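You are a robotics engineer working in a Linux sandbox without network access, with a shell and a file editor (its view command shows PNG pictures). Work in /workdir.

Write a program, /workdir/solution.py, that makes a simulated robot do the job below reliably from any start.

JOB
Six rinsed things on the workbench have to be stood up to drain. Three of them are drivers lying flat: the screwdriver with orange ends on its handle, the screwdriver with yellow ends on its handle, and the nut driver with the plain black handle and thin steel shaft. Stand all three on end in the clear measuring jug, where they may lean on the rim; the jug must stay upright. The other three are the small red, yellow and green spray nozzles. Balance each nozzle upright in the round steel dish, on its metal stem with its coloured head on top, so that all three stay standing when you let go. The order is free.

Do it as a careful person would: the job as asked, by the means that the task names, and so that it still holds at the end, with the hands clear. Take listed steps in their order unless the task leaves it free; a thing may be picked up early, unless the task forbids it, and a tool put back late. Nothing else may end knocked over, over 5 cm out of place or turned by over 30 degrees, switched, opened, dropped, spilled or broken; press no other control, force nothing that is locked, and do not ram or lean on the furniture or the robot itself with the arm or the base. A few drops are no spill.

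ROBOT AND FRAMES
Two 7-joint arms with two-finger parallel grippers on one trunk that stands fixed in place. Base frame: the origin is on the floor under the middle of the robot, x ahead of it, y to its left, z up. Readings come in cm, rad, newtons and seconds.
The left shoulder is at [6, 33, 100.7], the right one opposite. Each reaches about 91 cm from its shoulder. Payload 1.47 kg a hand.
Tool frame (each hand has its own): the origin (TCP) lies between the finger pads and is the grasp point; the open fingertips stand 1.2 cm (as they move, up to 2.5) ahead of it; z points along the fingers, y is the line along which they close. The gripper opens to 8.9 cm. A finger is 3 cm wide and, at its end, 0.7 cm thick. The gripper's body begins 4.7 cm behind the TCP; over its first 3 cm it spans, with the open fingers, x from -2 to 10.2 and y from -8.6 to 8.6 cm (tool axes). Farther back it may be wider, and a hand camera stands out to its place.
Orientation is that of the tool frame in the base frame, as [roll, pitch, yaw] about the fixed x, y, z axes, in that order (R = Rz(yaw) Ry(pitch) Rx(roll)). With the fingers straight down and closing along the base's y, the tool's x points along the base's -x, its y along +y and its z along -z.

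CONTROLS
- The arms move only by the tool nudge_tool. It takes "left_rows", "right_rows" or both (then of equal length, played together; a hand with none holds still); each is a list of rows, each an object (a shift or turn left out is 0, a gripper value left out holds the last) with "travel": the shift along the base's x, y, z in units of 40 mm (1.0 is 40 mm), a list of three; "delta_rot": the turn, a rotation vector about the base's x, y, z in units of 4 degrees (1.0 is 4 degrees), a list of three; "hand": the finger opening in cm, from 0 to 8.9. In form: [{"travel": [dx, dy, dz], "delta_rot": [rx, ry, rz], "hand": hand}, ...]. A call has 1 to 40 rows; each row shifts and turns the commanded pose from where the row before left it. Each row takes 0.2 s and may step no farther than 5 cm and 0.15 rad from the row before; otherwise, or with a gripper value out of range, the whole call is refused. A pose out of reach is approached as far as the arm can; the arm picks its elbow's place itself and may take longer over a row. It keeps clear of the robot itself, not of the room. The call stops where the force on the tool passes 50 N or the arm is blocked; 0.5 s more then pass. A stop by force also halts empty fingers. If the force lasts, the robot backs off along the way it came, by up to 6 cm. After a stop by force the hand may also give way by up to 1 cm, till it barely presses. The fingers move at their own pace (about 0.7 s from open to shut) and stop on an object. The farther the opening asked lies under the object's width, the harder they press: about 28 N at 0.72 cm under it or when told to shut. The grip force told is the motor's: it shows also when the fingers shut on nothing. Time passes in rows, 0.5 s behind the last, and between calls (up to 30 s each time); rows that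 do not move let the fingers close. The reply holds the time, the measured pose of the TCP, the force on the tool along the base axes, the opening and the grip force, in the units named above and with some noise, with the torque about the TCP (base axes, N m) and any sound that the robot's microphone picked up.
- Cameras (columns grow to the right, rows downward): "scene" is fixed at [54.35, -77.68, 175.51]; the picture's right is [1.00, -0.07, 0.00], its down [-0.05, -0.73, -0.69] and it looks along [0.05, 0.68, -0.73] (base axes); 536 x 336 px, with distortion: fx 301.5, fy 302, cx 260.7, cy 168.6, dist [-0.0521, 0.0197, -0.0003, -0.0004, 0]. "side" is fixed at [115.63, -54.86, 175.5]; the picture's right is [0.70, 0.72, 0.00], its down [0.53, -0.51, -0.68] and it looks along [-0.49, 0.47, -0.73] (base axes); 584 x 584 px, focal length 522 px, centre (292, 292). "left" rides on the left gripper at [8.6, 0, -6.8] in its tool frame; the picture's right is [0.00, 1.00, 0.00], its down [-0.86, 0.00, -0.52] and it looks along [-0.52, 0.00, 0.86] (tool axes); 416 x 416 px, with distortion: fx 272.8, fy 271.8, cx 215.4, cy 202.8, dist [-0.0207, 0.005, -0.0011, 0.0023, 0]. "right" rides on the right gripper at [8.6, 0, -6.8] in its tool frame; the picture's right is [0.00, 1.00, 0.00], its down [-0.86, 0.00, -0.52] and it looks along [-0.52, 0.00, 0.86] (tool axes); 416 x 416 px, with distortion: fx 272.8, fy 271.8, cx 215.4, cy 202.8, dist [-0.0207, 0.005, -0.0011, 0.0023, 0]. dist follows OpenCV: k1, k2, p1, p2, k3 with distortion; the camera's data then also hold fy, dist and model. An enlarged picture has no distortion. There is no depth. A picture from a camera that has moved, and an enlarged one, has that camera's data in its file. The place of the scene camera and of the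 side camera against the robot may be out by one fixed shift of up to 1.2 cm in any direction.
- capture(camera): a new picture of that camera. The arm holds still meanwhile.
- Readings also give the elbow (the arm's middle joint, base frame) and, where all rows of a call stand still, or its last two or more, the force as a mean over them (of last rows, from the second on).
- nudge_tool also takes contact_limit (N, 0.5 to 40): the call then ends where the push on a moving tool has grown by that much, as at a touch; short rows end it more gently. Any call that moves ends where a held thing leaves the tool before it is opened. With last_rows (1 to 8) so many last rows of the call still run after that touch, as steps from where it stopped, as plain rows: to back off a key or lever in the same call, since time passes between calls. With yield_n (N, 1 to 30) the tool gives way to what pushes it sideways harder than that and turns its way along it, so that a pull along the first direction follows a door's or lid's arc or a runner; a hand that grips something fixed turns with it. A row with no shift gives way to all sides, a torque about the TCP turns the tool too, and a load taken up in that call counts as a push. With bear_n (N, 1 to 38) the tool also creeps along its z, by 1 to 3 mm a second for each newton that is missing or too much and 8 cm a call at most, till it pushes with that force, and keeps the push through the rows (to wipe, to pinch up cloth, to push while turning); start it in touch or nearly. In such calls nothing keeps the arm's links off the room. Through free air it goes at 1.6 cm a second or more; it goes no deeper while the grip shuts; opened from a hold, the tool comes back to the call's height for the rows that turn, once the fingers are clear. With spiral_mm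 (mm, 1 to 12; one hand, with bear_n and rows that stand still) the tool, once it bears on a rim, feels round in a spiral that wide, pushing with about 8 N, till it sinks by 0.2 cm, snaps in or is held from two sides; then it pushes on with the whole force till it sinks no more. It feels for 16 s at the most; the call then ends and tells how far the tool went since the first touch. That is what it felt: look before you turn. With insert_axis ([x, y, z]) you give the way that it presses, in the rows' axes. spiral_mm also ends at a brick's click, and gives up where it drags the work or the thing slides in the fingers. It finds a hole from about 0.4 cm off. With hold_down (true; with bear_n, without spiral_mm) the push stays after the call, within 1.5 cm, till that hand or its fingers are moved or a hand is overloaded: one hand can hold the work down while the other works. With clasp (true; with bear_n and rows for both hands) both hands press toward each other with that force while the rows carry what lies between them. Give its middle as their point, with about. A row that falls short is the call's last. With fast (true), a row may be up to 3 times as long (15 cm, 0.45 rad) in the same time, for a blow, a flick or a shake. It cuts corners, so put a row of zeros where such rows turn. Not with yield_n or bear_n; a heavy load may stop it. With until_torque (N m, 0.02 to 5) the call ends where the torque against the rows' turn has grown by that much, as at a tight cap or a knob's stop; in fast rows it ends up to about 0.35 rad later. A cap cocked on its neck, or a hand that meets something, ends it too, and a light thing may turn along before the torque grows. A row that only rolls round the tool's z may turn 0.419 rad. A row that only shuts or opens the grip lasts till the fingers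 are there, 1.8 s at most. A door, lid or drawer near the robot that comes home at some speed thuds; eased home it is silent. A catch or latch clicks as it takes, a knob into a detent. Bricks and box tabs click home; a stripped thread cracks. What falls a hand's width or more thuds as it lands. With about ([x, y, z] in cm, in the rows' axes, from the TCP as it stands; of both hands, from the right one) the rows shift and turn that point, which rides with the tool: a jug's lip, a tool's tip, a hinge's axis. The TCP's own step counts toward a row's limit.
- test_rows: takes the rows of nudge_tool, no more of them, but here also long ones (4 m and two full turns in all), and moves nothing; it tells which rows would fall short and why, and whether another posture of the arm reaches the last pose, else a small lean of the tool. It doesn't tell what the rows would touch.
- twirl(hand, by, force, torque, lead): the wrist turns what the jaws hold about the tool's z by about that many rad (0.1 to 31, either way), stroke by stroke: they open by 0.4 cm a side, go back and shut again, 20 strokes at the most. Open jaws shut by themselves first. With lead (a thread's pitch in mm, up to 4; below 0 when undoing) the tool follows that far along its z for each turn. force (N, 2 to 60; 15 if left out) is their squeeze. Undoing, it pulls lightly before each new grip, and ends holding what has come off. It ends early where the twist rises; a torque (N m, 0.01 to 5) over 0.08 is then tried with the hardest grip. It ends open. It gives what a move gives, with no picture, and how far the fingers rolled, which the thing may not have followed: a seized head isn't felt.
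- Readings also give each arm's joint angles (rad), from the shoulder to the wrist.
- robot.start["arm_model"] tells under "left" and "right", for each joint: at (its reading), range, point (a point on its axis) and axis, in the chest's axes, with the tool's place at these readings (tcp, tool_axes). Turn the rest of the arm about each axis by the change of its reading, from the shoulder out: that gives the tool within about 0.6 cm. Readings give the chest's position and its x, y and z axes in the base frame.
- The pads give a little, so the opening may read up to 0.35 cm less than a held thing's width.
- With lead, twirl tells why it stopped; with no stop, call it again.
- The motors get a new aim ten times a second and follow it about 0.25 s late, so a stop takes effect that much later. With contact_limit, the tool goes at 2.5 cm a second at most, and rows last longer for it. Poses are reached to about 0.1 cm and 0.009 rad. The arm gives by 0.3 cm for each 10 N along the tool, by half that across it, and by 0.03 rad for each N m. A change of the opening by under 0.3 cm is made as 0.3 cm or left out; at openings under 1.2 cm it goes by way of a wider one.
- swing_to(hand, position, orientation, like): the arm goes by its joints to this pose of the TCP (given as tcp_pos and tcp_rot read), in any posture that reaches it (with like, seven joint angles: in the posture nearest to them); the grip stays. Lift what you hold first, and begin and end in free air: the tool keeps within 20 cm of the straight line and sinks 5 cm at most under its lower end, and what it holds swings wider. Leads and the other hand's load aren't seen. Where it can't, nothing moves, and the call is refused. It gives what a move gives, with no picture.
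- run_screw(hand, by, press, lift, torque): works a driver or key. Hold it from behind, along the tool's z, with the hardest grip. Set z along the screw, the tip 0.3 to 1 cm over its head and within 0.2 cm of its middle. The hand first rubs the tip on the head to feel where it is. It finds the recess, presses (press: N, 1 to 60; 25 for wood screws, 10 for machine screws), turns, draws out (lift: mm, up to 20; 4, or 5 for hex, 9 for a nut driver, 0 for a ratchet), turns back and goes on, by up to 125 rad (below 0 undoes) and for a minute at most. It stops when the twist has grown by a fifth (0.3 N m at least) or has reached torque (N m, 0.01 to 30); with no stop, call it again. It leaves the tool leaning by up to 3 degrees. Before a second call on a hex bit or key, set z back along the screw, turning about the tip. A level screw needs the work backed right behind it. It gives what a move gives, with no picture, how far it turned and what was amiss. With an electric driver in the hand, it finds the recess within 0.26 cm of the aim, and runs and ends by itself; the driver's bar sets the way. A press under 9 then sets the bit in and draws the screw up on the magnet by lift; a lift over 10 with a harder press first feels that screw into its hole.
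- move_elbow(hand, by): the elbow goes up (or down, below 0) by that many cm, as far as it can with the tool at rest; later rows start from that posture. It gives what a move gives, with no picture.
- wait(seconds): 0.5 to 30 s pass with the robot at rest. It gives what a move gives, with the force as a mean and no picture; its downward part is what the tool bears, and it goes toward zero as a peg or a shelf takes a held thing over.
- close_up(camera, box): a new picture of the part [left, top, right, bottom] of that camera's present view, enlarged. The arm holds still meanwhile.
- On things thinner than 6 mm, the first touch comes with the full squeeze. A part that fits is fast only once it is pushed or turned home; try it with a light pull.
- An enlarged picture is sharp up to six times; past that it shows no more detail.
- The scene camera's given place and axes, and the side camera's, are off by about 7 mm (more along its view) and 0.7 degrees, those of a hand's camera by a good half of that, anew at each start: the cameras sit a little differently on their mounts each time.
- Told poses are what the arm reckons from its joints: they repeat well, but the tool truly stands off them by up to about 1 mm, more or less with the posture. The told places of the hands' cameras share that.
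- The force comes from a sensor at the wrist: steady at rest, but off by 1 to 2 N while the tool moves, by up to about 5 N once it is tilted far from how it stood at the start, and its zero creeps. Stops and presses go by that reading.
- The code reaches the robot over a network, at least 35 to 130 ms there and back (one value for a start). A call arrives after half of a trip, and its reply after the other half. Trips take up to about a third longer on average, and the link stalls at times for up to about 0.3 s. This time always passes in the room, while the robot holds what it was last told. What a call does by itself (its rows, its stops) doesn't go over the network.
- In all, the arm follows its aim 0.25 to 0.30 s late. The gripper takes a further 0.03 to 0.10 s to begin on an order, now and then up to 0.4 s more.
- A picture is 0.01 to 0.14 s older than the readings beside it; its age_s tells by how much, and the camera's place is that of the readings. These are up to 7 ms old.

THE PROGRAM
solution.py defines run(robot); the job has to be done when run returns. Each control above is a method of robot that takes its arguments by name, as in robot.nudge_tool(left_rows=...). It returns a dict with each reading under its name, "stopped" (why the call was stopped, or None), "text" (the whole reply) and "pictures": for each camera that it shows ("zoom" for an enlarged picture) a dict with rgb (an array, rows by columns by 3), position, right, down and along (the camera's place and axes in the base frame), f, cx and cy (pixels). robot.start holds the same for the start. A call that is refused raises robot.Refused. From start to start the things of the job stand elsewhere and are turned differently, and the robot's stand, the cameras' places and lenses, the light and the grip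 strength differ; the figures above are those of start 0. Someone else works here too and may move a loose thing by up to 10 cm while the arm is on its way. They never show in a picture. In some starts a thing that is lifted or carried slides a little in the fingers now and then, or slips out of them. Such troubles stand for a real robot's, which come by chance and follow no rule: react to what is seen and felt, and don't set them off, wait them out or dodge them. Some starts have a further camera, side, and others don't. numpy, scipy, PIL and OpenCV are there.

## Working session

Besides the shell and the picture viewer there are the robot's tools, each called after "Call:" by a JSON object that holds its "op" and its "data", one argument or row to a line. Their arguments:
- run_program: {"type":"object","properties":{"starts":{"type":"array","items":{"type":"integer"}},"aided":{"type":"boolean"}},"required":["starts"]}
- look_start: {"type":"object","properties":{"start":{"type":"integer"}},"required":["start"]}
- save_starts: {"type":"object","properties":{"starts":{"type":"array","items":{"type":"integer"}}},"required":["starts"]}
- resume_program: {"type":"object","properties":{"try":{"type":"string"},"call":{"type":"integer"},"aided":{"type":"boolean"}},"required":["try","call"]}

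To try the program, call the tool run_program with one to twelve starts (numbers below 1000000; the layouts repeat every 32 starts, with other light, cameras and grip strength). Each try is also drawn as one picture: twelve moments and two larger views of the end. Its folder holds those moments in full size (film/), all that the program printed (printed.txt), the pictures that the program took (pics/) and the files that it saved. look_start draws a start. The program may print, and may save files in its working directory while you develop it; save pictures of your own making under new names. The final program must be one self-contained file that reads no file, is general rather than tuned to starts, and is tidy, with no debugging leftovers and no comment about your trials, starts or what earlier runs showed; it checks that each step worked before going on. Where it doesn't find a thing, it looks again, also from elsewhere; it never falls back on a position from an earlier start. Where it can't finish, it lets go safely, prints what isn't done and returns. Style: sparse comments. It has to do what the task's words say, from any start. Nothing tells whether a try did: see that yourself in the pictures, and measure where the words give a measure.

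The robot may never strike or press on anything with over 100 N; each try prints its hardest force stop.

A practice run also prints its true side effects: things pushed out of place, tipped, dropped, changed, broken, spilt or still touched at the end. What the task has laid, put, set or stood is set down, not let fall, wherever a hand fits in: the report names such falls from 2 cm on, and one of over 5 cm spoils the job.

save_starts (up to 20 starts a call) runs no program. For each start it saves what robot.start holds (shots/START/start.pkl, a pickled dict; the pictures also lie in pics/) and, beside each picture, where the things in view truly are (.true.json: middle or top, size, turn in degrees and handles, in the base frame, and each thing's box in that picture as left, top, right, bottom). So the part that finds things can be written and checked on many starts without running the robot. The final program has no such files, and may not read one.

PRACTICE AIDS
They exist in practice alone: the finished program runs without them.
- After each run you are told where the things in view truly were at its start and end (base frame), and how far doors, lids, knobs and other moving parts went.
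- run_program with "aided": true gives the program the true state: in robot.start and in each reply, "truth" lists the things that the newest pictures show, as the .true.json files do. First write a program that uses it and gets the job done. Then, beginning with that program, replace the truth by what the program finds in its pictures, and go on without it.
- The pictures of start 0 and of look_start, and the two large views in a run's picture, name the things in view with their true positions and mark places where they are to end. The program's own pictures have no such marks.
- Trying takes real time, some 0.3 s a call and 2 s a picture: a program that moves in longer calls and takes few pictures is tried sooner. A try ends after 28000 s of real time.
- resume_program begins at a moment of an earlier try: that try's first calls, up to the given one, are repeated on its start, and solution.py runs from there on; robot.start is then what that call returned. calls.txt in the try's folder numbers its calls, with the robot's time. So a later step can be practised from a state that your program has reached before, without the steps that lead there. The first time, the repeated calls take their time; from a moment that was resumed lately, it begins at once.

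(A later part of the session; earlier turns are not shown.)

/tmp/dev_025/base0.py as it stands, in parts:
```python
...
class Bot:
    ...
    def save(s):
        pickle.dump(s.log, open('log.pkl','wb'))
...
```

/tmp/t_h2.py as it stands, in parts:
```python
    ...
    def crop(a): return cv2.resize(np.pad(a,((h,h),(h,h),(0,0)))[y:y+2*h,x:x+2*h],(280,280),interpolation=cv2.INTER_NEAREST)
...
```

View /tmp/m182.png

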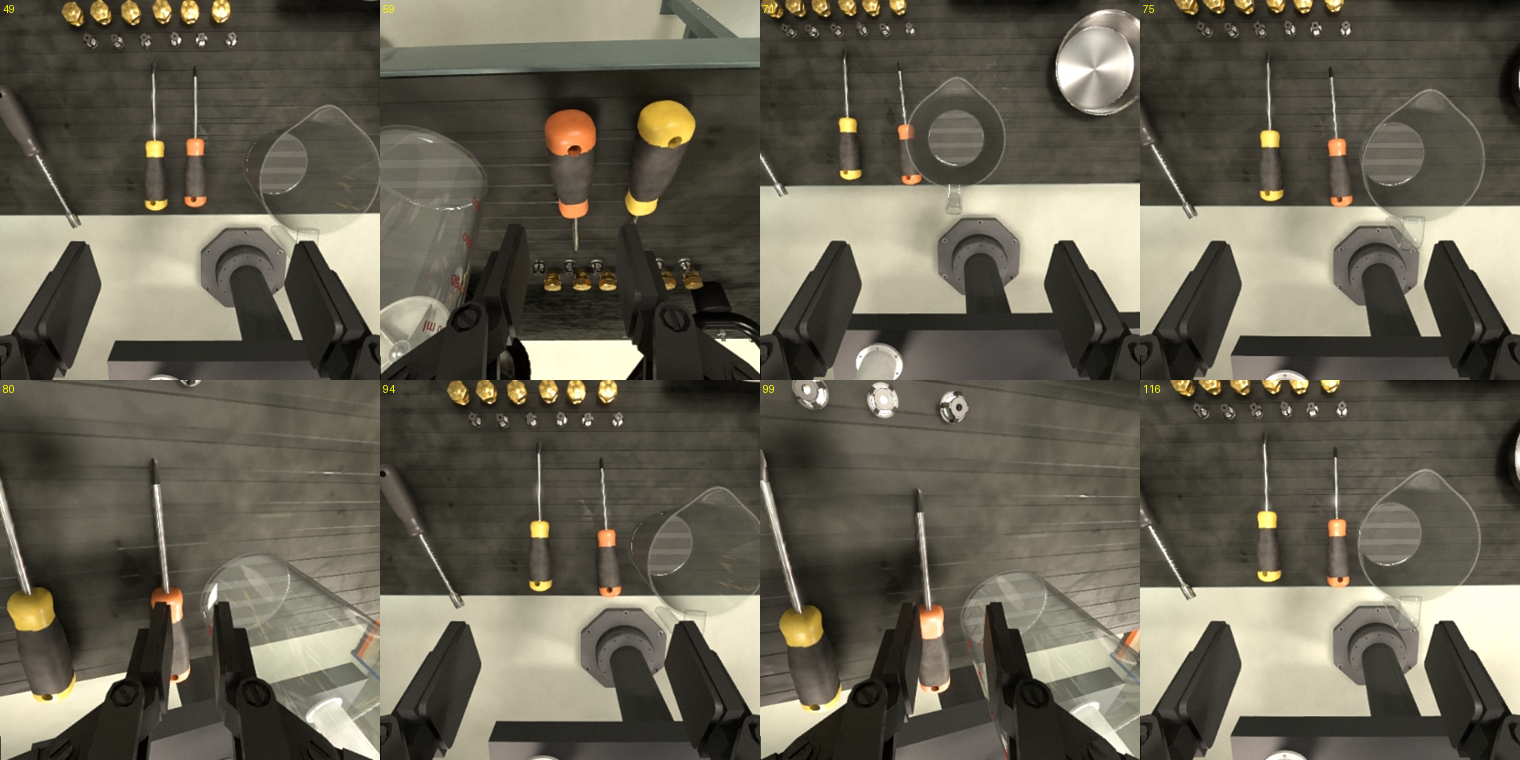

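Call:
{"op": "run_program", "data": {
  "starts": [192,193,194,195,196,197,198,199,200,201,202,203]
}}

```text
start 192: the program ran to its end; ended at 587 s after 276 calls; force stops 0; side effects: none; picture: runs/032_start192/film.png
truly, at the start (base frame, cm): cross screwdriver middle [75.0, 29.0, 87.5], turned 0.0 degrees; measuring jug middle [75.7, 13.7, 93.2], turned 65.0 degrees; flat screwdriver middle [75.0, 35.0, 87.5], turned 0.0 degrees; nut driver middle [65.9, 51.9, 87.5], turned 75.0 degrees; spray nozzle middle [72.4, -36.3, 87.5], turned -29.0 degrees; steel parts dish middle [74.6, -11.0, 88.1], turned 113.0 degrees; spray nozzle middle [80.3, -46.2, 87.5], turned 46.0 degrees; spray nozzle middle [79.4, -36.9, 87.5], turned 22.0 degrees
truly, at the end (base frame, cm): cross screwdriver middle [77.7, 11.6, 96.5], turned 154.0 degrees; measuring jug middle [75.6, 13.7, 93.2], turned 64.0 degrees; flat screwdriver middle [73.4, 15.7, 96.9], turned -83.0 degrees; nut driver middle [71.9, 9.5, 97.6], turned 47.0 degrees; spray nozzle middle [75.1, -8.4, 88.9], turned 52.0 degrees; steel parts dish middle [74.6, -11.0, 88.1], turned 113.0 degrees; spray nozzle middle [76.5, -12.9, 88.9], turned 13.0 degrees; spray nozzle middle [71.8, -11.9, 88.9], turned 43.0 degrees
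truly, parts that move: on button slides from 0 (shut) to 4 (open) mm: -0 at the start, -0 to -0 on the way, -0 at the end; off button slides from 0 (shut) to 4 (open) mm: -0 at the start, -0 to -0 on the way, -0 at the end; wheel turns from 0 (shut) to 360 (open) degrees: -0 at the start, -0 to -0 on the way, -0 at the end; warning tag turns from 0 (shut) to 80 (open) degrees: -0 at the start, -0 to -0 on the way, -0 at the end; coupler sleeve slides from 0 (shut) to 5 (open) mm: -0 at the start, -0 to -0 on the way, -0 at the end; pressure knob turns from 0 (shut) to 330 (open) degrees: 0 at the start, 0 to 0 on the way, 0 at the end; torque setting grip turns from 0 (shut) to 300 (open) degrees: 0 at the start, 0 to 0 on the way, 0 at the end; motor fan turns from 0 (shut) to 360 (open) degrees: 0 at the start, 0 to 0 on the way, 0 at the end
All six things stand.

start 193: the program ran to its end; ended at 658 s after 328 calls; force stops 0; side effects: none; picture: runs/032_start193/film.png
truly, at the start (base frame, cm): cross screwdriver middle [65.0, 19.0, 87.5], turned 0.0 degrees; measuring jug middle [63.1, 4.1, 93.2], turned -48.0 degrees; flat screwdriver middle [63.0, 35.5, 87.5], turned -84.0 degrees; nut driver middle [73.1, 39.6, 87.5], turned -86.0 degrees; spray nozzle middle [56.2, -28.8, 87.5], turned -164.0 degrees; steel parts dish middle [59.5, -17.2, 88.1], turned 15.0 degrees; spray nozzle middle [75.4, -47.1, 87.5], turned 67.0 degrees; spray nozzle middle [64.3, -42.2, 87.5], turned -32.0 degrees
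truly, at the end (base frame, cm): cross screwdriver middle [64.7, 3.7, 96.5], turned 142.0 degrees; measuring jug middle [63.1, 4.1, 93.2], turned -48.0 degrees; flat screwdriver middle [61.8, 9.0, 96.8], turned -79.0 degrees; nut driver middle [58.9, 3.1, 97.6], turned 47.0 degrees; spray nozzle middle [60.1, -14.6, 88.9], turned -86.0 degrees; steel parts dish middle [59.5, -17.2, 88.1], turned 15.0 degrees; spray nozzle middle [62.8, -16.3, 88.9], turned -104.0 degrees; spray nozzle middle [57.1, -18.8, 88.9], turned 10.0 degrees; coupler sleeve middle [86.8, 26.8, 120.9], slid to -0.0 (shut 0.0, open 0.5)
truly, parts that move: coupler sleeve slides from 0 (shut) to 5 (open) mm: -0 at the start, -0 to -0 on the way, -0 at the end; on button slides from 0 (shut) to 4 (open) mm: -0 at the start, -0 to -0 on the way, -0 at the end; off button slides from 0 (shut) to 4 (open) mm: -0 at the start, -0 to -0 on the way, -0 at the end; wheel turns from 0 (shut) to 360 (open) degrees: -0 at the start, -0 to -0 on the way, -0 at the end; warning tag turns from 0 (shut) to 80 (open) degrees: -0 at the start, -0 to -0 on the way, -0 at the end; pressure knob turns from 0 (shut) to 330 (open) degrees: 0 at the start, 0 to 0 on the way, 0 at the end; torque setting grip turns from 0 (shut) to 300 (open) degrees: 0 at the start, 0 to 0 on the way, 0 at the end; pliers handle turns from 0 (shut) to 24 (open) degrees: 16 at the start, 16 to 16 on the way, 16 at the end
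nut driver: the fingers met something on the way down
yellow nozzle: it slipped out of the fingers
All six things stand.

start 194: the program ran to its end; ended at 611 s after 287 calls; force stops 0; side effects: none; picture: runs/032_start194/film.png
truly, at the start (base frame, cm): cross screwdriver middle [70.0, -29.0, 87.5], turned -45.0 degrees; measuring jug middle [62.0, -41.1, 93.2], turned 52.0 degrees; flat screwdriver middle [74.3, -24.7, 87.5], turned -45.0 degrees; nut driver middle [83.2, -8.0, 87.5], turned 52.0 degrees; spray nozzle middle [24.2, -76.1, 87.5], turned 58.0 degrees; steel parts dish middle [47.7, -58.5, 88.1], turned -21.0 degrees; spray nozzle middle [15.1, -78.1, 87.5], turned 158.0 degrees; spray nozzle middle [28.9, -55.1, 87.5], turned -109.0 degrees
truly, at the end (base frame, cm): cross screwdriver middle [59.5, -39.1, 96.3], turned -74.0 degrees; measuring jug middle [61.9, -41.1, 93.2], turned 51.0 degrees; flat screwdriver middle [58.4, -45.2, 96.4], turned 47.0 degrees; nut driver middle [64.5, -42.7, 97.8], turned 169.0 degrees; spray nozzle middle [47.6, -61.1, 88.9], turned 35.0 degrees; steel parts dish middle [47.7, -58.5, 88.1], turned -21.0 degrees; spray nozzle middle [50.0, -57.3, 88.9], turned -95.0 degrees; spray nozzle middle [45.0, -57.0, 88.9], turned -16.0 degrees; on button middle [67.5, -62.1, 121.4], slid to -0.0 (shut 0.0, open 0.4); off button middle [67.5, -62.1, 119.4], slid to -0.0 (shut 0.0, open 0.4); wheel middle [67.9, -58.4, 96.2], turned to -0.0 degrees (shut 0.0, open 360.0)
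truly, parts that move: on button slides from 0 (shut) to 4 (open) mm: -0 at the start, -0 to -0 on the way, -0 at the end; wheel turns from 0 (shut) to 360 (open) degrees: -0 at the start, -0 to -0 on the way, -0 at the end; warning tag turns from 0 (shut) to 80 (open) degrees: -0 at the start, -0 to -0 on the way, -0 at the end; motor fan turns from 0 (shut) to 360 (open) degrees: 0 at the start, 0 to 0 on the way, 0 at the end; coupler sleeve slides from 0 (shut) to 5 (open) mm: -0 at the start, -0 to -0 on the way, -0 at the end; pressure knob turns from 0 (shut) to 330 (open) degrees: 0 at the start, 0 to 0 on the way, 0 at the end; off button slides from 0 (shut) to 4 (open) mm: -0 at the start, -0 to -0 on the way, -0 at the end; test button slides from 0 (shut) to 3 (open) mm: -0 at the start, -0 to -0 on the way, -0 at the end
yellow screwdriver: it slipped out of the fingers
All six things stand.

start 195: the program ran to its end; ended at 548 s after 274 calls; force stops 0; side effects: none; picture: runs/032_start195/film.png
truly, at the start (base frame, cm): cross screwdriver middle [70.0, 24.0, 87.5], turned 0.0 degrees; measuring jug middle [75.3, 3.9, 93.2], turned 23.0 degrees; flat screwdriver middle [70.0, 30.0, 87.5], turned 0.0 degrees; nut driver middle [70.0, 45.2, 87.5], turned -70.0 degrees; spray nozzle middle [81.9, -13.4, 87.5], turned -67.0 degrees; steel parts dish middle [65.5, -29.6, 88.1], turned 5.0 degrees; spray nozzle middle [65.2, -45.0, 87.5], turned -25.0 degrees; spray nozzle middle [59.3, -55.3, 87.5], turned 79.0 degrees
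truly, at the end (base frame, cm): cross screwdriver middle [73.5, 6.5, 96.3], turned -99.0 degrees; measuring jug middle [75.3, 3.9, 93.2], turned 23.0 degrees; flat screwdriver middle [70.5, 1.0, 96.9], turned 54.0 degrees; nut driver middle [77.1, 1.7, 97.8], turned 155.0 degrees; spray nozzle middle [68.1, -28.7, 88.9], turned -107.0 degrees; steel parts dish middle [65.5, -29.6, 88.1], turned 5.0 degrees; spray nozzle middle [65.1, -32.3, 88.9], turned 64.0 degrees; spray nozzle middle [63.1, -28.2, 88.9], turned 60.0 degrees
truly, parts that move: on button slides from 0 (shut) to 4 (open) mm: -0 at the start, -0 to -0 on the way, -0 at the end; wheel turns from 0 (shut) to 360 (open) degrees: -0 at the start, -0 to -0 on the way, -0 at the end; coupler sleeve slides from 0 (shut) to 5 (open) mm: -0 at the start, -0 to -0 on the way, -0 at the end; warning tag turns from 0 (shut) to 80 (open) degrees: -0 at the start, -0 to -0 on the way, -0 at the end; pressure knob turns from 0 (shut) to 330 (open) degrees: 0 at the start, 0 to 0 on the way, 0 at the end; torque setting grip turns from 0 (shut) to 300 (open) degrees: 0 at the start, 0 to 0 on the way, 0 at the end; motor fan turns from 0 (shut) to 360 (open) degrees: 0 at the start, 0 to 0 on the way, 0 at the end; reset button slides from 0 (shut) to 3 (open) mm: -0 at the start, -0 to -0 on the way, -0 at the end
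All six things stand.

start 196: the program ran to its end; ended at 605 s after 300 calls; force stops 0; side effects: none; picture: runs/032_start196/film.png
truly, at the start (base frame, cm): cross screwdriver middle [65.0, 24.0, 87.5], turned 0.0 degrees; measuring jug middle [60.1, 8.0, 93.2], turned 174.0 degrees; flat screwdriver middle [65.0, 30.0, 87.5], turned 0.0 degrees; nut driver middle [67.0, 45.7, 87.5], turned -121.0 degrees; spray nozzle middle [62.8, -40.3, 87.5], turned -3.0 degrees; steel parts dish middle [72.9, -13.3, 88.1], turned -172.0 degrees; spray nozzle middle [69.9, -24.5, 87.5], turned 169.0 degrees; spray nozzle middle [73.5, -42.4, 87.5], turned 168.0 degrees
truly, at the end (base frame, cm): cross screwdriver middle [64.4, 6.6, 96.5], turned 154.0 degrees; measuring jug middle [60.1, 8.0, 93.2], turned 174.0 degrees; flat screwdriver middle [58.4, 6.0, 96.9], turned 53.0 degrees; nut driver middle [60.8, 11.6, 97.7], turned -86.0 degrees; spray nozzle middle [74.7, -15.2, 88.9], turned -29.0 degrees; steel parts dish middle [72.9, -13.3, 88.1], turned -172.0 degrees; spray nozzle middle [73.3, -10.4, 88.9], turned -162.0 degrees; spray nozzle middle [69.9, -14.0, 88.9], turned -178.0 degrees; coupler sleeve middle [86.8, 31.8, 120.9], slid to -0.0 (shut 0.0, open 0.5)
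truly, parts that move: coupler sleeve slides from 0 (shut) to 5 (open) mm: -0 at the start, -0 to -0 on the way, -0 at the end; on button slides from 0 (shut) to 4 (open) mm: -0 at the start, -0 to -0 on the way, -0 at the end; off button slides from 0 (shut) to 4 (open) mm: -0 at the start, -0 to -0 on the way, -0 at the end; wheel turns from 0 (shut) to 360 (open) degrees: -0 at the start, -0 to -0 on the way, -0 at the end; warning tag turns from 0 (shut) to 80 (open) degrees: -0 at the start, -0 to -0 on the way, -0 at the end; pressure knob turns from 0 (shut) to 330 (open) degrees: 0 at the start, 0 to 0 on the way, 0 at the end; torque setting grip turns from 0 (shut) to 300 (open) degrees: 0 at the start, 0 to 0 on the way, 0 at the end; motor fan turns from 0 (shut) to 360 (open) degrees: 0 at the start, 0 to 0 on the way, 0 at the end
yellow screwdriver: the grip missed
All six things stand.

start 197: the program ran to its end; ended at 645 s after 318 calls; force stops 0; side effects: none; picture: runs/032_start197/film.png
truly, at the start (base frame, cm): cross screwdriver middle [70.0, 24.0, 87.5], turned 0.0 degrees; measuring jug middle [70.3, 10.7, 93.2], turned 148.0 degrees; flat screwdriver middle [70.0, 30.0, 87.5], turned 0.0 degrees; nut driver middle [66.2, 44.7, 87.5], turned -88.0 degrees; spray nozzle middle [75.9, -40.8, 87.5], turned 168.0 degrees; steel parts dish middle [69.8, -15.3, 88.1], turned -100.0 degrees; spray nozzle middle [81.4, -45.4, 87.5], turned 123.0 degrees; spray nozzle middle [63.5, -32.3, 87.5], turned 7.0 degrees
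truly, at the end (base frame, cm): cross screwdriver middle [74.5, 8.2, 96.4], turned 144.0 degrees; measuring jug middle [70.3, 10.7, 93.2], turned 148.0 degrees; flat screwdriver middle [68.5, 7.5, 96.8], turned 36.0 degrees; nut driver middle [70.7, 13.6, 97.7], turned -89.0 degrees; spray nozzle middle [67.2, -12.6, 88.9], turned 135.0 degrees; steel parts dish middle [69.8, -15.3, 88.1], turned -100.0 degrees; spray nozzle middle [68.4, -17.6, 88.9], turned -143.0 degrees; spray nozzle middle [72.4, -14.6, 88.9], turned 22.0 degrees
truly, parts that move: on button slides from 0 (shut) to 4 (open) mm: -0 at the start, -0 to -0 on the way, -0 at the end; wheel turns from 0 (shut) to 360 (open) degrees: -0 at the start, -0 to -0 on the way, -0 at the end; coupler sleeve slides from 0 (shut) to 5 (open) mm: -0 at the start, -0 to -0 on the way, -0 at the end; warning tag turns from 0 (shut) to 80 (open) degrees: -0 at the start, -0 to -0 on the way, -0 at the end; pressure knob turns from 0 (shut) to 330 (open) degrees: 0 at the start, 0 to 0 on the way, 0 at the end; torque setting grip turns from 0 (shut) to 300 (open) degrees: 0 at the start, 0 to 0 on the way, 0 at the end; off button slides from 0 (shut) to 4 (open) mm: -0 at the start, -0 to -0 on the way, -0 at the end; motor fan turns from 0 (shut) to 360 (open) degrees: 0 at the start, 0 to 0 on the way, 0 at the end
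nut driver: the fingers met something on the way down
red nozzle: it slipped out of the fingers
All six things stand.

start 198: the program ran to its end; ended at 558 s after 273 calls; force stops 0; side effects: none; picture: runs/032_start198/film.png
truly, at the start (base frame, cm): cross screwdriver middle [65.2, 28.7, 87.5], turned -180.0 degrees; measuring jug middle [66.2, 10.2, 93.2], turned 153.0 degrees; flat screwdriver middle [65.6, 44.7, 87.5], turned -169.0 degrees; nut driver middle [70.0, 36.0, 87.5], turned 0.0 degrees; spray nozzle middle [60.5, -33.2, 87.5], turned -106.0 degrees; steel parts dish middle [76.0, -13.0, 88.1], turned -114.0 degrees; spray nozzle middle [71.7, -27.8, 87.5], turned -115.0 degrees; spray nozzle middle [60.1, -17.7, 87.5], turned -4.0 degrees
truly, at the end (base frame, cm): cross screwdriver middle [65.2, 7.2, 96.4], turned 67.0 degrees; measuring jug middle [66.1, 10.2, 93.2], turned 154.0 degrees; flat screwdriver middle [66.9, 13.2, 96.8], turned -78.0 degrees; nut driver middle [71.1, 7.8, 97.6], turned 154.0 degrees; spray nozzle middle [73.9, -11.0, 88.9], turned -150.0 degrees; steel parts dish middle [76.0, -13.0, 88.1], turned -114.0 degrees; spray nozzle middle [75.3, -15.6, 88.9], turned -44.0 degrees; spray nozzle middle [78.6, -12.1, 88.9], turned -3.0 degrees
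truly, parts that move: on button slides from 0 (shut) to 4 (open) mm: -0 at the start, -0 to -0 on the way, -0 at the end; off button slides from 0 (shut) to 4 (open) mm: -0 at the start, -0 to -0 on the way, -0 at the end; wheel turns from 0 (shut) to 360 (open) degrees: -0 at the start, -0 to -0 on the way, -0 at the end; coupler sleeve slides from 0 (shut) to 5 (open) mm: -0 at the start, -0 to -0 on the way, -0 at the end; warning tag turns from 0 (shut) to 80 (open) degrees: -0 at the start, -0 to -0 on the way, -0 at the end; pressure knob turns from 0 (shut) to 330 (open) degrees: 0 at the start, 0 to 0 on the way, 0 at the end; torque setting grip turns from 0 (shut) to 300 (open) degrees: 0 at the start, 0 to 0 on the way, 0 at the end; motor fan turns from 0 (shut) to 360 (open) degrees: 0 at the start, 0 to 0 on the way, 0 at the end
All six things stand.

start 199: the program ran to its end; ended at 768 s after 370 calls; force stops 0; side effects: none; picture: runs/032_start199/film.png
truly, at the start (base frame, cm): cross screwdriver middle [70.0, 19.0, 87.5], turned 0.0 degrees; measuring jug middle [66.5, 1.8, 93.2], turned -155.0 degrees; flat screwdriver middle [70.0, 25.0, 87.5], turned 0.0 degrees; nut driver middle [66.2, 40.3, 87.5], turned 66.0 degrees; spray nozzle middle [72.6, -28.1, 87.5], turned -113.0 degrees; steel parts dish middle [70.0, -17.0, 88.1], turned -90.0 degrees; spray nozzle middle [70.8, -56.6, 87.5], turned -150.0 degrees; spray nozzle middle [61.9, -29.9, 87.5], turned -35.0 degrees
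truly, at the end (base frame, cm): cross screwdriver middle [67.0, 5.6, 96.3], turned -96.0 degrees; measuring jug middle [66.5, 1.8, 93.2], turned -155.0 degrees; flat screwdriver middle [64.5, 0.4, 96.8], turned 38.0 degrees; nut driver middle [70.9, 0.6, 97.8], turned 156.0 degrees; spray nozzle middle [69.0, -20.4, 88.9], turned 149.0 degrees; steel parts dish middle [70.0, -17.0, 88.1], turned -90.0 degrees; spray nozzle middle [67.9, -15.1, 88.9], turned -161.0 degrees; spray nozzle middle [72.7, -16.3, 88.9], turned -24.0 degrees
truly, parts that move: on button slides from 0 (shut) to 4 (open) mm: -0 at the start, -0 to -0 on the way, -0 at the end; off button slides from 0 (shut) to 4 (open) mm: -0 at the start, -0 to -0 on the way, -0 at the end; wheel turns from 0 (shut) to 360 (open) degrees: -0 at the start, -0 to -0 on the way, -0 at the end; coupler sleeve slides from 0 (shut) to 5 (open) mm: -0 at the start, -0 to -0 on the way, -0 at the end; warning tag turns from 0 (shut) to 80 (open) degrees: -0 at the start, -0 to -0 on the way, -0 at the end; pressure knob turns from 0 (shut) to 330 (open) degrees: 0 at the start, 0 to 0 on the way, 0 at the end; torque setting grip turns from 0 (shut) to 300 (open) degrees: 0 at the start, 0 to 0 on the way, 0 at the end; pliers handle turns from 0 (shut) to 24 (open) degrees: 16 at the start, 16 to 16 on the way, 16 at the end
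nut driver: the fingers met something on the way down
nut driver: it slipped out of the fingers
red nozzle: it slipped out of the fingers
red nozzle: there is no way to take it
All six things stand.

start 200: the program ran to its end; ended at 695 s after 345 calls; force stops 0; side effects: none; picture: runs/032_start200/film.png
truly, at the start (base frame, cm): cross screwdriver middle [61.2, 28.9, 87.5], turned 5.0 degrees; measuring jug middle [63.4, 9.2, 93.2], turned -49.0 degrees; flat screwdriver middle [62.9, 44.3, 87.5], turned 13.0 degrees; nut driver middle [65.0, 36.0, 87.5], turned 0.0 degrees; spray nozzle middle [76.4, -17.6, 87.5], turned 116.0 degrees; steel parts dish middle [64.2, -13.8, 88.1], turned -180.0 degrees; spray nozzle middle [56.7, -36.6, 87.5], turned 74.0 degrees; spray nozzle middle [69.1, -41.2, 87.5], turned 54.0 degrees
truly, at the end (base frame, cm): cross screwdriver middle [65.7, 8.3, 96.5], turned 177.0 degrees; measuring jug middle [63.3, 9.2, 93.2], turned -48.0 degrees; flat screwdriver middle [61.7, 13.9, 96.8], turned -92.0 degrees; nut driver middle [59.0, 8.2, 97.7], turned 38.0 degrees; spray nozzle middle [63.5, -16.4, 88.9], turned -118.0 degrees; steel parts dish middle [64.2, -13.8, 88.1], turned -180.0 degrees; spray nozzle middle [62.1, -10.9, 88.9], turned 79.0 degrees; spray nozzle middle [66.8, -13.6, 88.9], turned 94.0 degrees; coupler sleeve middle [86.8, 31.8, 120.9], slid to -0.0 (shut 0.0, open 0.5)
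truly, parts that move: coupler sleeve slides from 0 (shut) to 5 (open) mm: -0 at the start, -0 to -0 on the way, -0 at the end; on button slides from 0 (shut) to 4 (open) mm: -0 at the start, -0 to -0 on the way, -0 at the end; off button slides from 0 (shut) to 4 (open) mm: -0 at the start, -0 to -0 on the way, -0 at the end; wheel turns from 0 (shut) to 360 (open) degrees: -0 at the start, -0 to -0 on the way, -0 at the end; warning tag turns from 0 (shut) to 80 (open) degrees: -0 at the start, -0 to -0 on the way, -0 at the end; pressure knob turns from 0 (shut) to 330 (open) degrees: 0 at the start, 0 to 0 on the way, 0 at the end; torque setting grip turns from 0 (shut) to 300 (open) degrees: 0 at the start, 0 to 0 on the way, 0 at the end
orange screwdriver: it slipped out of the fingers
yellow nozzle: it slipped out of the fingers
All six things stand.

start 201: the program ran to its end; ended at 558 s after 274 calls; force stops 0; side effects: none; picture: runs/032_start201/film.png
truly, at the start (base frame, cm): cross screwdriver middle [65.0, 24.0, 87.5], turned 0.0 degrees; measuring jug middle [65.5, 9.4, 93.2], turned 94.0 degrees; flat screwdriver middle [65.0, 30.0, 87.5], turned 0.0 degrees; nut driver middle [60.8, 43.7, 87.5], turned 37.0 degrees; spray nozzle middle [55.1, -9.9, 87.5], turned 86.0 degrees; steel parts dish middle [65.5, -22.9, 88.1], turned -85.0 degrees; spray nozzle middle [59.2, -45.3, 87.5], turned 147.0 degrees; spray nozzle middle [56.1, -39.6, 87.5], turned 117.0 degrees
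truly, at the end (base frame, cm): cross screwdriver middle [64.9, 11.5, 96.4], turned -110.0 degrees; measuring jug middle [65.5, 9.4, 93.2], turned 94.0 degrees; flat screwdriver middle [68.6, 6.9, 97.0], turned 149.0 degrees; nut driver middle [62.3, 5.6, 97.7], turned 36.0 degrees; spray nozzle middle [66.2, -20.3, 88.9], turned 131.0 degrees; steel parts dish middle [65.5, -22.9, 88.1], turned -85.0 degrees; spray nozzle middle [67.0, -25.1, 88.9], turned 109.0 degrees; spray nozzle middle [62.3, -22.7, 88.9], turned 146.0 degrees; coupler sleeve middle [86.8, 31.8, 120.9], slid to -0.0 (shut 0.0, open 0.5)
truly, parts that move: coupler sleeve slides from 0 (shut) to 5 (open) mm: -0 at the start, -0 to -0 on the way, -0 at the end; on button slides from 0 (shut) to 4 (open) mm: -0 at the start, -0 to -0 on the way, -0 at the end; off button slides from 0 (shut) to 4 (open) mm: -0 at the start, -0 to -0 on the way, -0 at the end; wheel turns from 0 (shut) to 360 (open) degrees: -0 at the start, -0 to -0 on the way, -0 at the end; warning tag turns from 0 (shut) to 80 (open) degrees: -0 at the start, -0 to -0 on the way, -0 at the end; pressure knob turns from 0 (shut) to 330 (open) degrees: 0 at the start, 0 to 0 on the way, 0 at the end; torque setting grip turns from 0 (shut) to 300 (open) degrees: 0 at the start, 0 to 0 on the way, 0 at the end; motor fan turns from 0 (shut) to 360 (open) degrees: 0 at the start, 0 to 0 on the way, 0 at the end
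All six things stand.

start 202: the program ran to its end; ended at 557 s after 272 calls; force stops 0; side effects: none; picture: runs/032_start202/film.png
truly, at the start (base frame, cm): cross screwdriver middle [70.0, 24.0, 87.5], turned 0.0 degrees; measuring jug middle [71.0, 10.5, 93.2], turned -90.0 degrees; flat screwdriver middle [69.1, 36.3, 87.5], turned -155.0 degrees; nut driver middle [70.4, 50.2, 87.5], turned 3.0 degrees; spray nozzle middle [70.9, -22.8, 87.5], turned 0.0 degrees; steel parts dish middle [76.1, -9.4, 88.1], turned -29.0 degrees; spray nozzle middle [63.3, -45.3, 87.5], turned 120.0 degrees; spray nozzle middle [64.0, -36.9, 87.5], turned 79.0 degrees
truly, at the end (base frame, cm): cross screwdriver middle [69.9, 15.6, 96.3], turned -80.0 degrees; measuring jug middle [71.0, 10.5, 93.2], turned -90.0 degrees; flat screwdriver middle [68.1, 9.8, 97.0], turned 64.0 degrees; nut driver middle [74.2, 11.1, 97.7], turned 161.0 degrees; spray nozzle middle [77.5, -11.8, 88.9], turned -6.0 degrees; steel parts dish middle [76.1, -9.4, 88.1], turned -29.0 degrees; spray nozzle middle [77.3, -7.0, 88.9], turned -164.0 degrees; spray nozzle middle [73.3, -9.7, 88.9], turned 85.0 degrees
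truly, parts that move: on button slides from 0 (shut) to 4 (open) mm: -0 at the start, -0 to -0 on the way, -0 at the end; off button slides from 0 (shut) to 4 (open) mm: -0 at the start, -0 to -0 on the way, -0 at the end; wheel turns from 0 (shut) to 360 (open) degrees: -0 at the start, -0 to -0 on the way, -0 at the end; coupler sleeve slides from 0 (shut) to 5 (open) mm: -0 at the start, -0 to -0 on the way, -0 at the end; warning tag turns from 0 (shut) to 80 (open) degrees: -0 at the start, -0 to -0 on the way, -0 at the end; pressure knob turns from 0 (shut) to 330 (open) degrees: 0 at the start, 0 to 0 on the way, 0 at the end; torque setting grip turns from 0 (shut) to 300 (open) degrees: 0 at the start, 0 to 0 on the way, 0 at the end; motor fan turns from 0 (shut) to 360 (open) degrees: 0 at the start, 0 to 0 on the way, 0 at the end
All six things stand.

start 203: the program ran to its end; ended at 637 s after 324 calls; force stops 0; side effects: none; picture: runs/032_start203/film.png
truly, at the start (base frame, cm): cross screwdriver middle [75.0, 29.0, 87.5], turned 0.0 degrees; measuring jug middle [78.1, 12.0, 93.2], turned 85.0 degrees; flat screwdriver middle [75.0, 35.0, 87.5], turned 0.0 degrees; nut driver middle [77.6, 48.8, 87.5], turned 3.0 degrees; spray nozzle middle [84.6, -38.1, 87.5], turned -174.0 degrees; steel parts dish middle [77.6, -22.8, 88.1], turned 93.0 degrees; spray nozzle middle [65.3, -27.8, 87.5], turned -38.0 degrees; spray nozzle middle [74.2, -43.4, 87.5], turned -143.0 degrees
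truly, at the end (base frame, cm): cross screwdriver middle [80.7, 9.9, 96.5], turned 157.0 degrees; measuring jug middle [78.1, 12.0, 93.2], turned 85.0 degrees; flat screwdriver middle [76.7, 13.9, 96.8], turned -87.0 degrees; nut driver middle [74.9, 7.9, 97.7], turned 41.0 degrees; spray nozzle middle [79.3, -24.9, 88.9], turned -161.0 degrees; steel parts dish middle [77.6, -22.8, 88.1], turned 93.0 degrees; spray nozzle middle [78.5, -20.2, 88.9], turned 83.0 degrees; spray nozzle middle [74.7, -23.2, 88.9], turned -126.0 degrees
truly, parts that move: on button slides from 0 (shut) to 4 (open) mm: -0 at the start, -0 to -0 on the way, -0 at the end; off button slides from 0 (shut) to 4 (open) mm: -0 at the start, -0 to -0 on the way, -0 at the end; wheel turns from 0 (shut) to 360 (open) degrees: -0 at the start, -0 to -0 on the way, -0 at the end; warning tag turns from 0 (shut) to 80 (open) degrees: -0 at the start, -0 to -0 on the way, -0 at the end; coupler sleeve slides from 0 (shut) to 5 (open) mm: -0 at the start, -0 to -0 on the way, -0 at the end; pressure knob turns from 0 (shut) to 330 (open) degrees: 0 at the start, 0 to 0 on the way, 0 at the end; torque setting grip turns from 0 (shut) to 300 (open) degrees: 0 at the start, 0 to 0 on the way, 0 at the end; motor fan turns from 0 (shut) to 360 (open) degrees: 0 at the start, 0 to 0 on the way, 0 at the end
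yellow nozzle: the grip missed
All six things stand.
```

```bash
cd /workdir/runs; cat > /tmp/ends.py <<'E'
import sys, glob
from PIL import Image, ImageDraw
run, a, b = sys.argv[1], int(sys.argv[2]), int(sys.argv[3])
M = Image.new('RGB', (1560, 4*260))
for i, s in enumerate(range(a, b)):
    fs = sorted(glob.glob(f'/workdir/runs/{run}_start{s}/pics/*_right.png')+glob.glob(f'/workdir/runs/{run}_start{s}/pics/*_left.png'), key=lambda f: int(f.split('/')[-1].split('_')[0]))
    x, y = (i % 3)*520, (i//3)*260
    for k, f in enumerate((fs[-4], fs[-2])):
        M.paste(Image.open(f).convert('RGB').crop((30,0,386,356)).resize((260, 260)), (x+260*k, y))
    ImageDraw.Draw(M).text((x+3, y+3), str(s), fill=(255,255,0))
M.save('/tmp/ends.png')
E
python /tmp/ends.py 032 192 204
```

```text
(no output)
```

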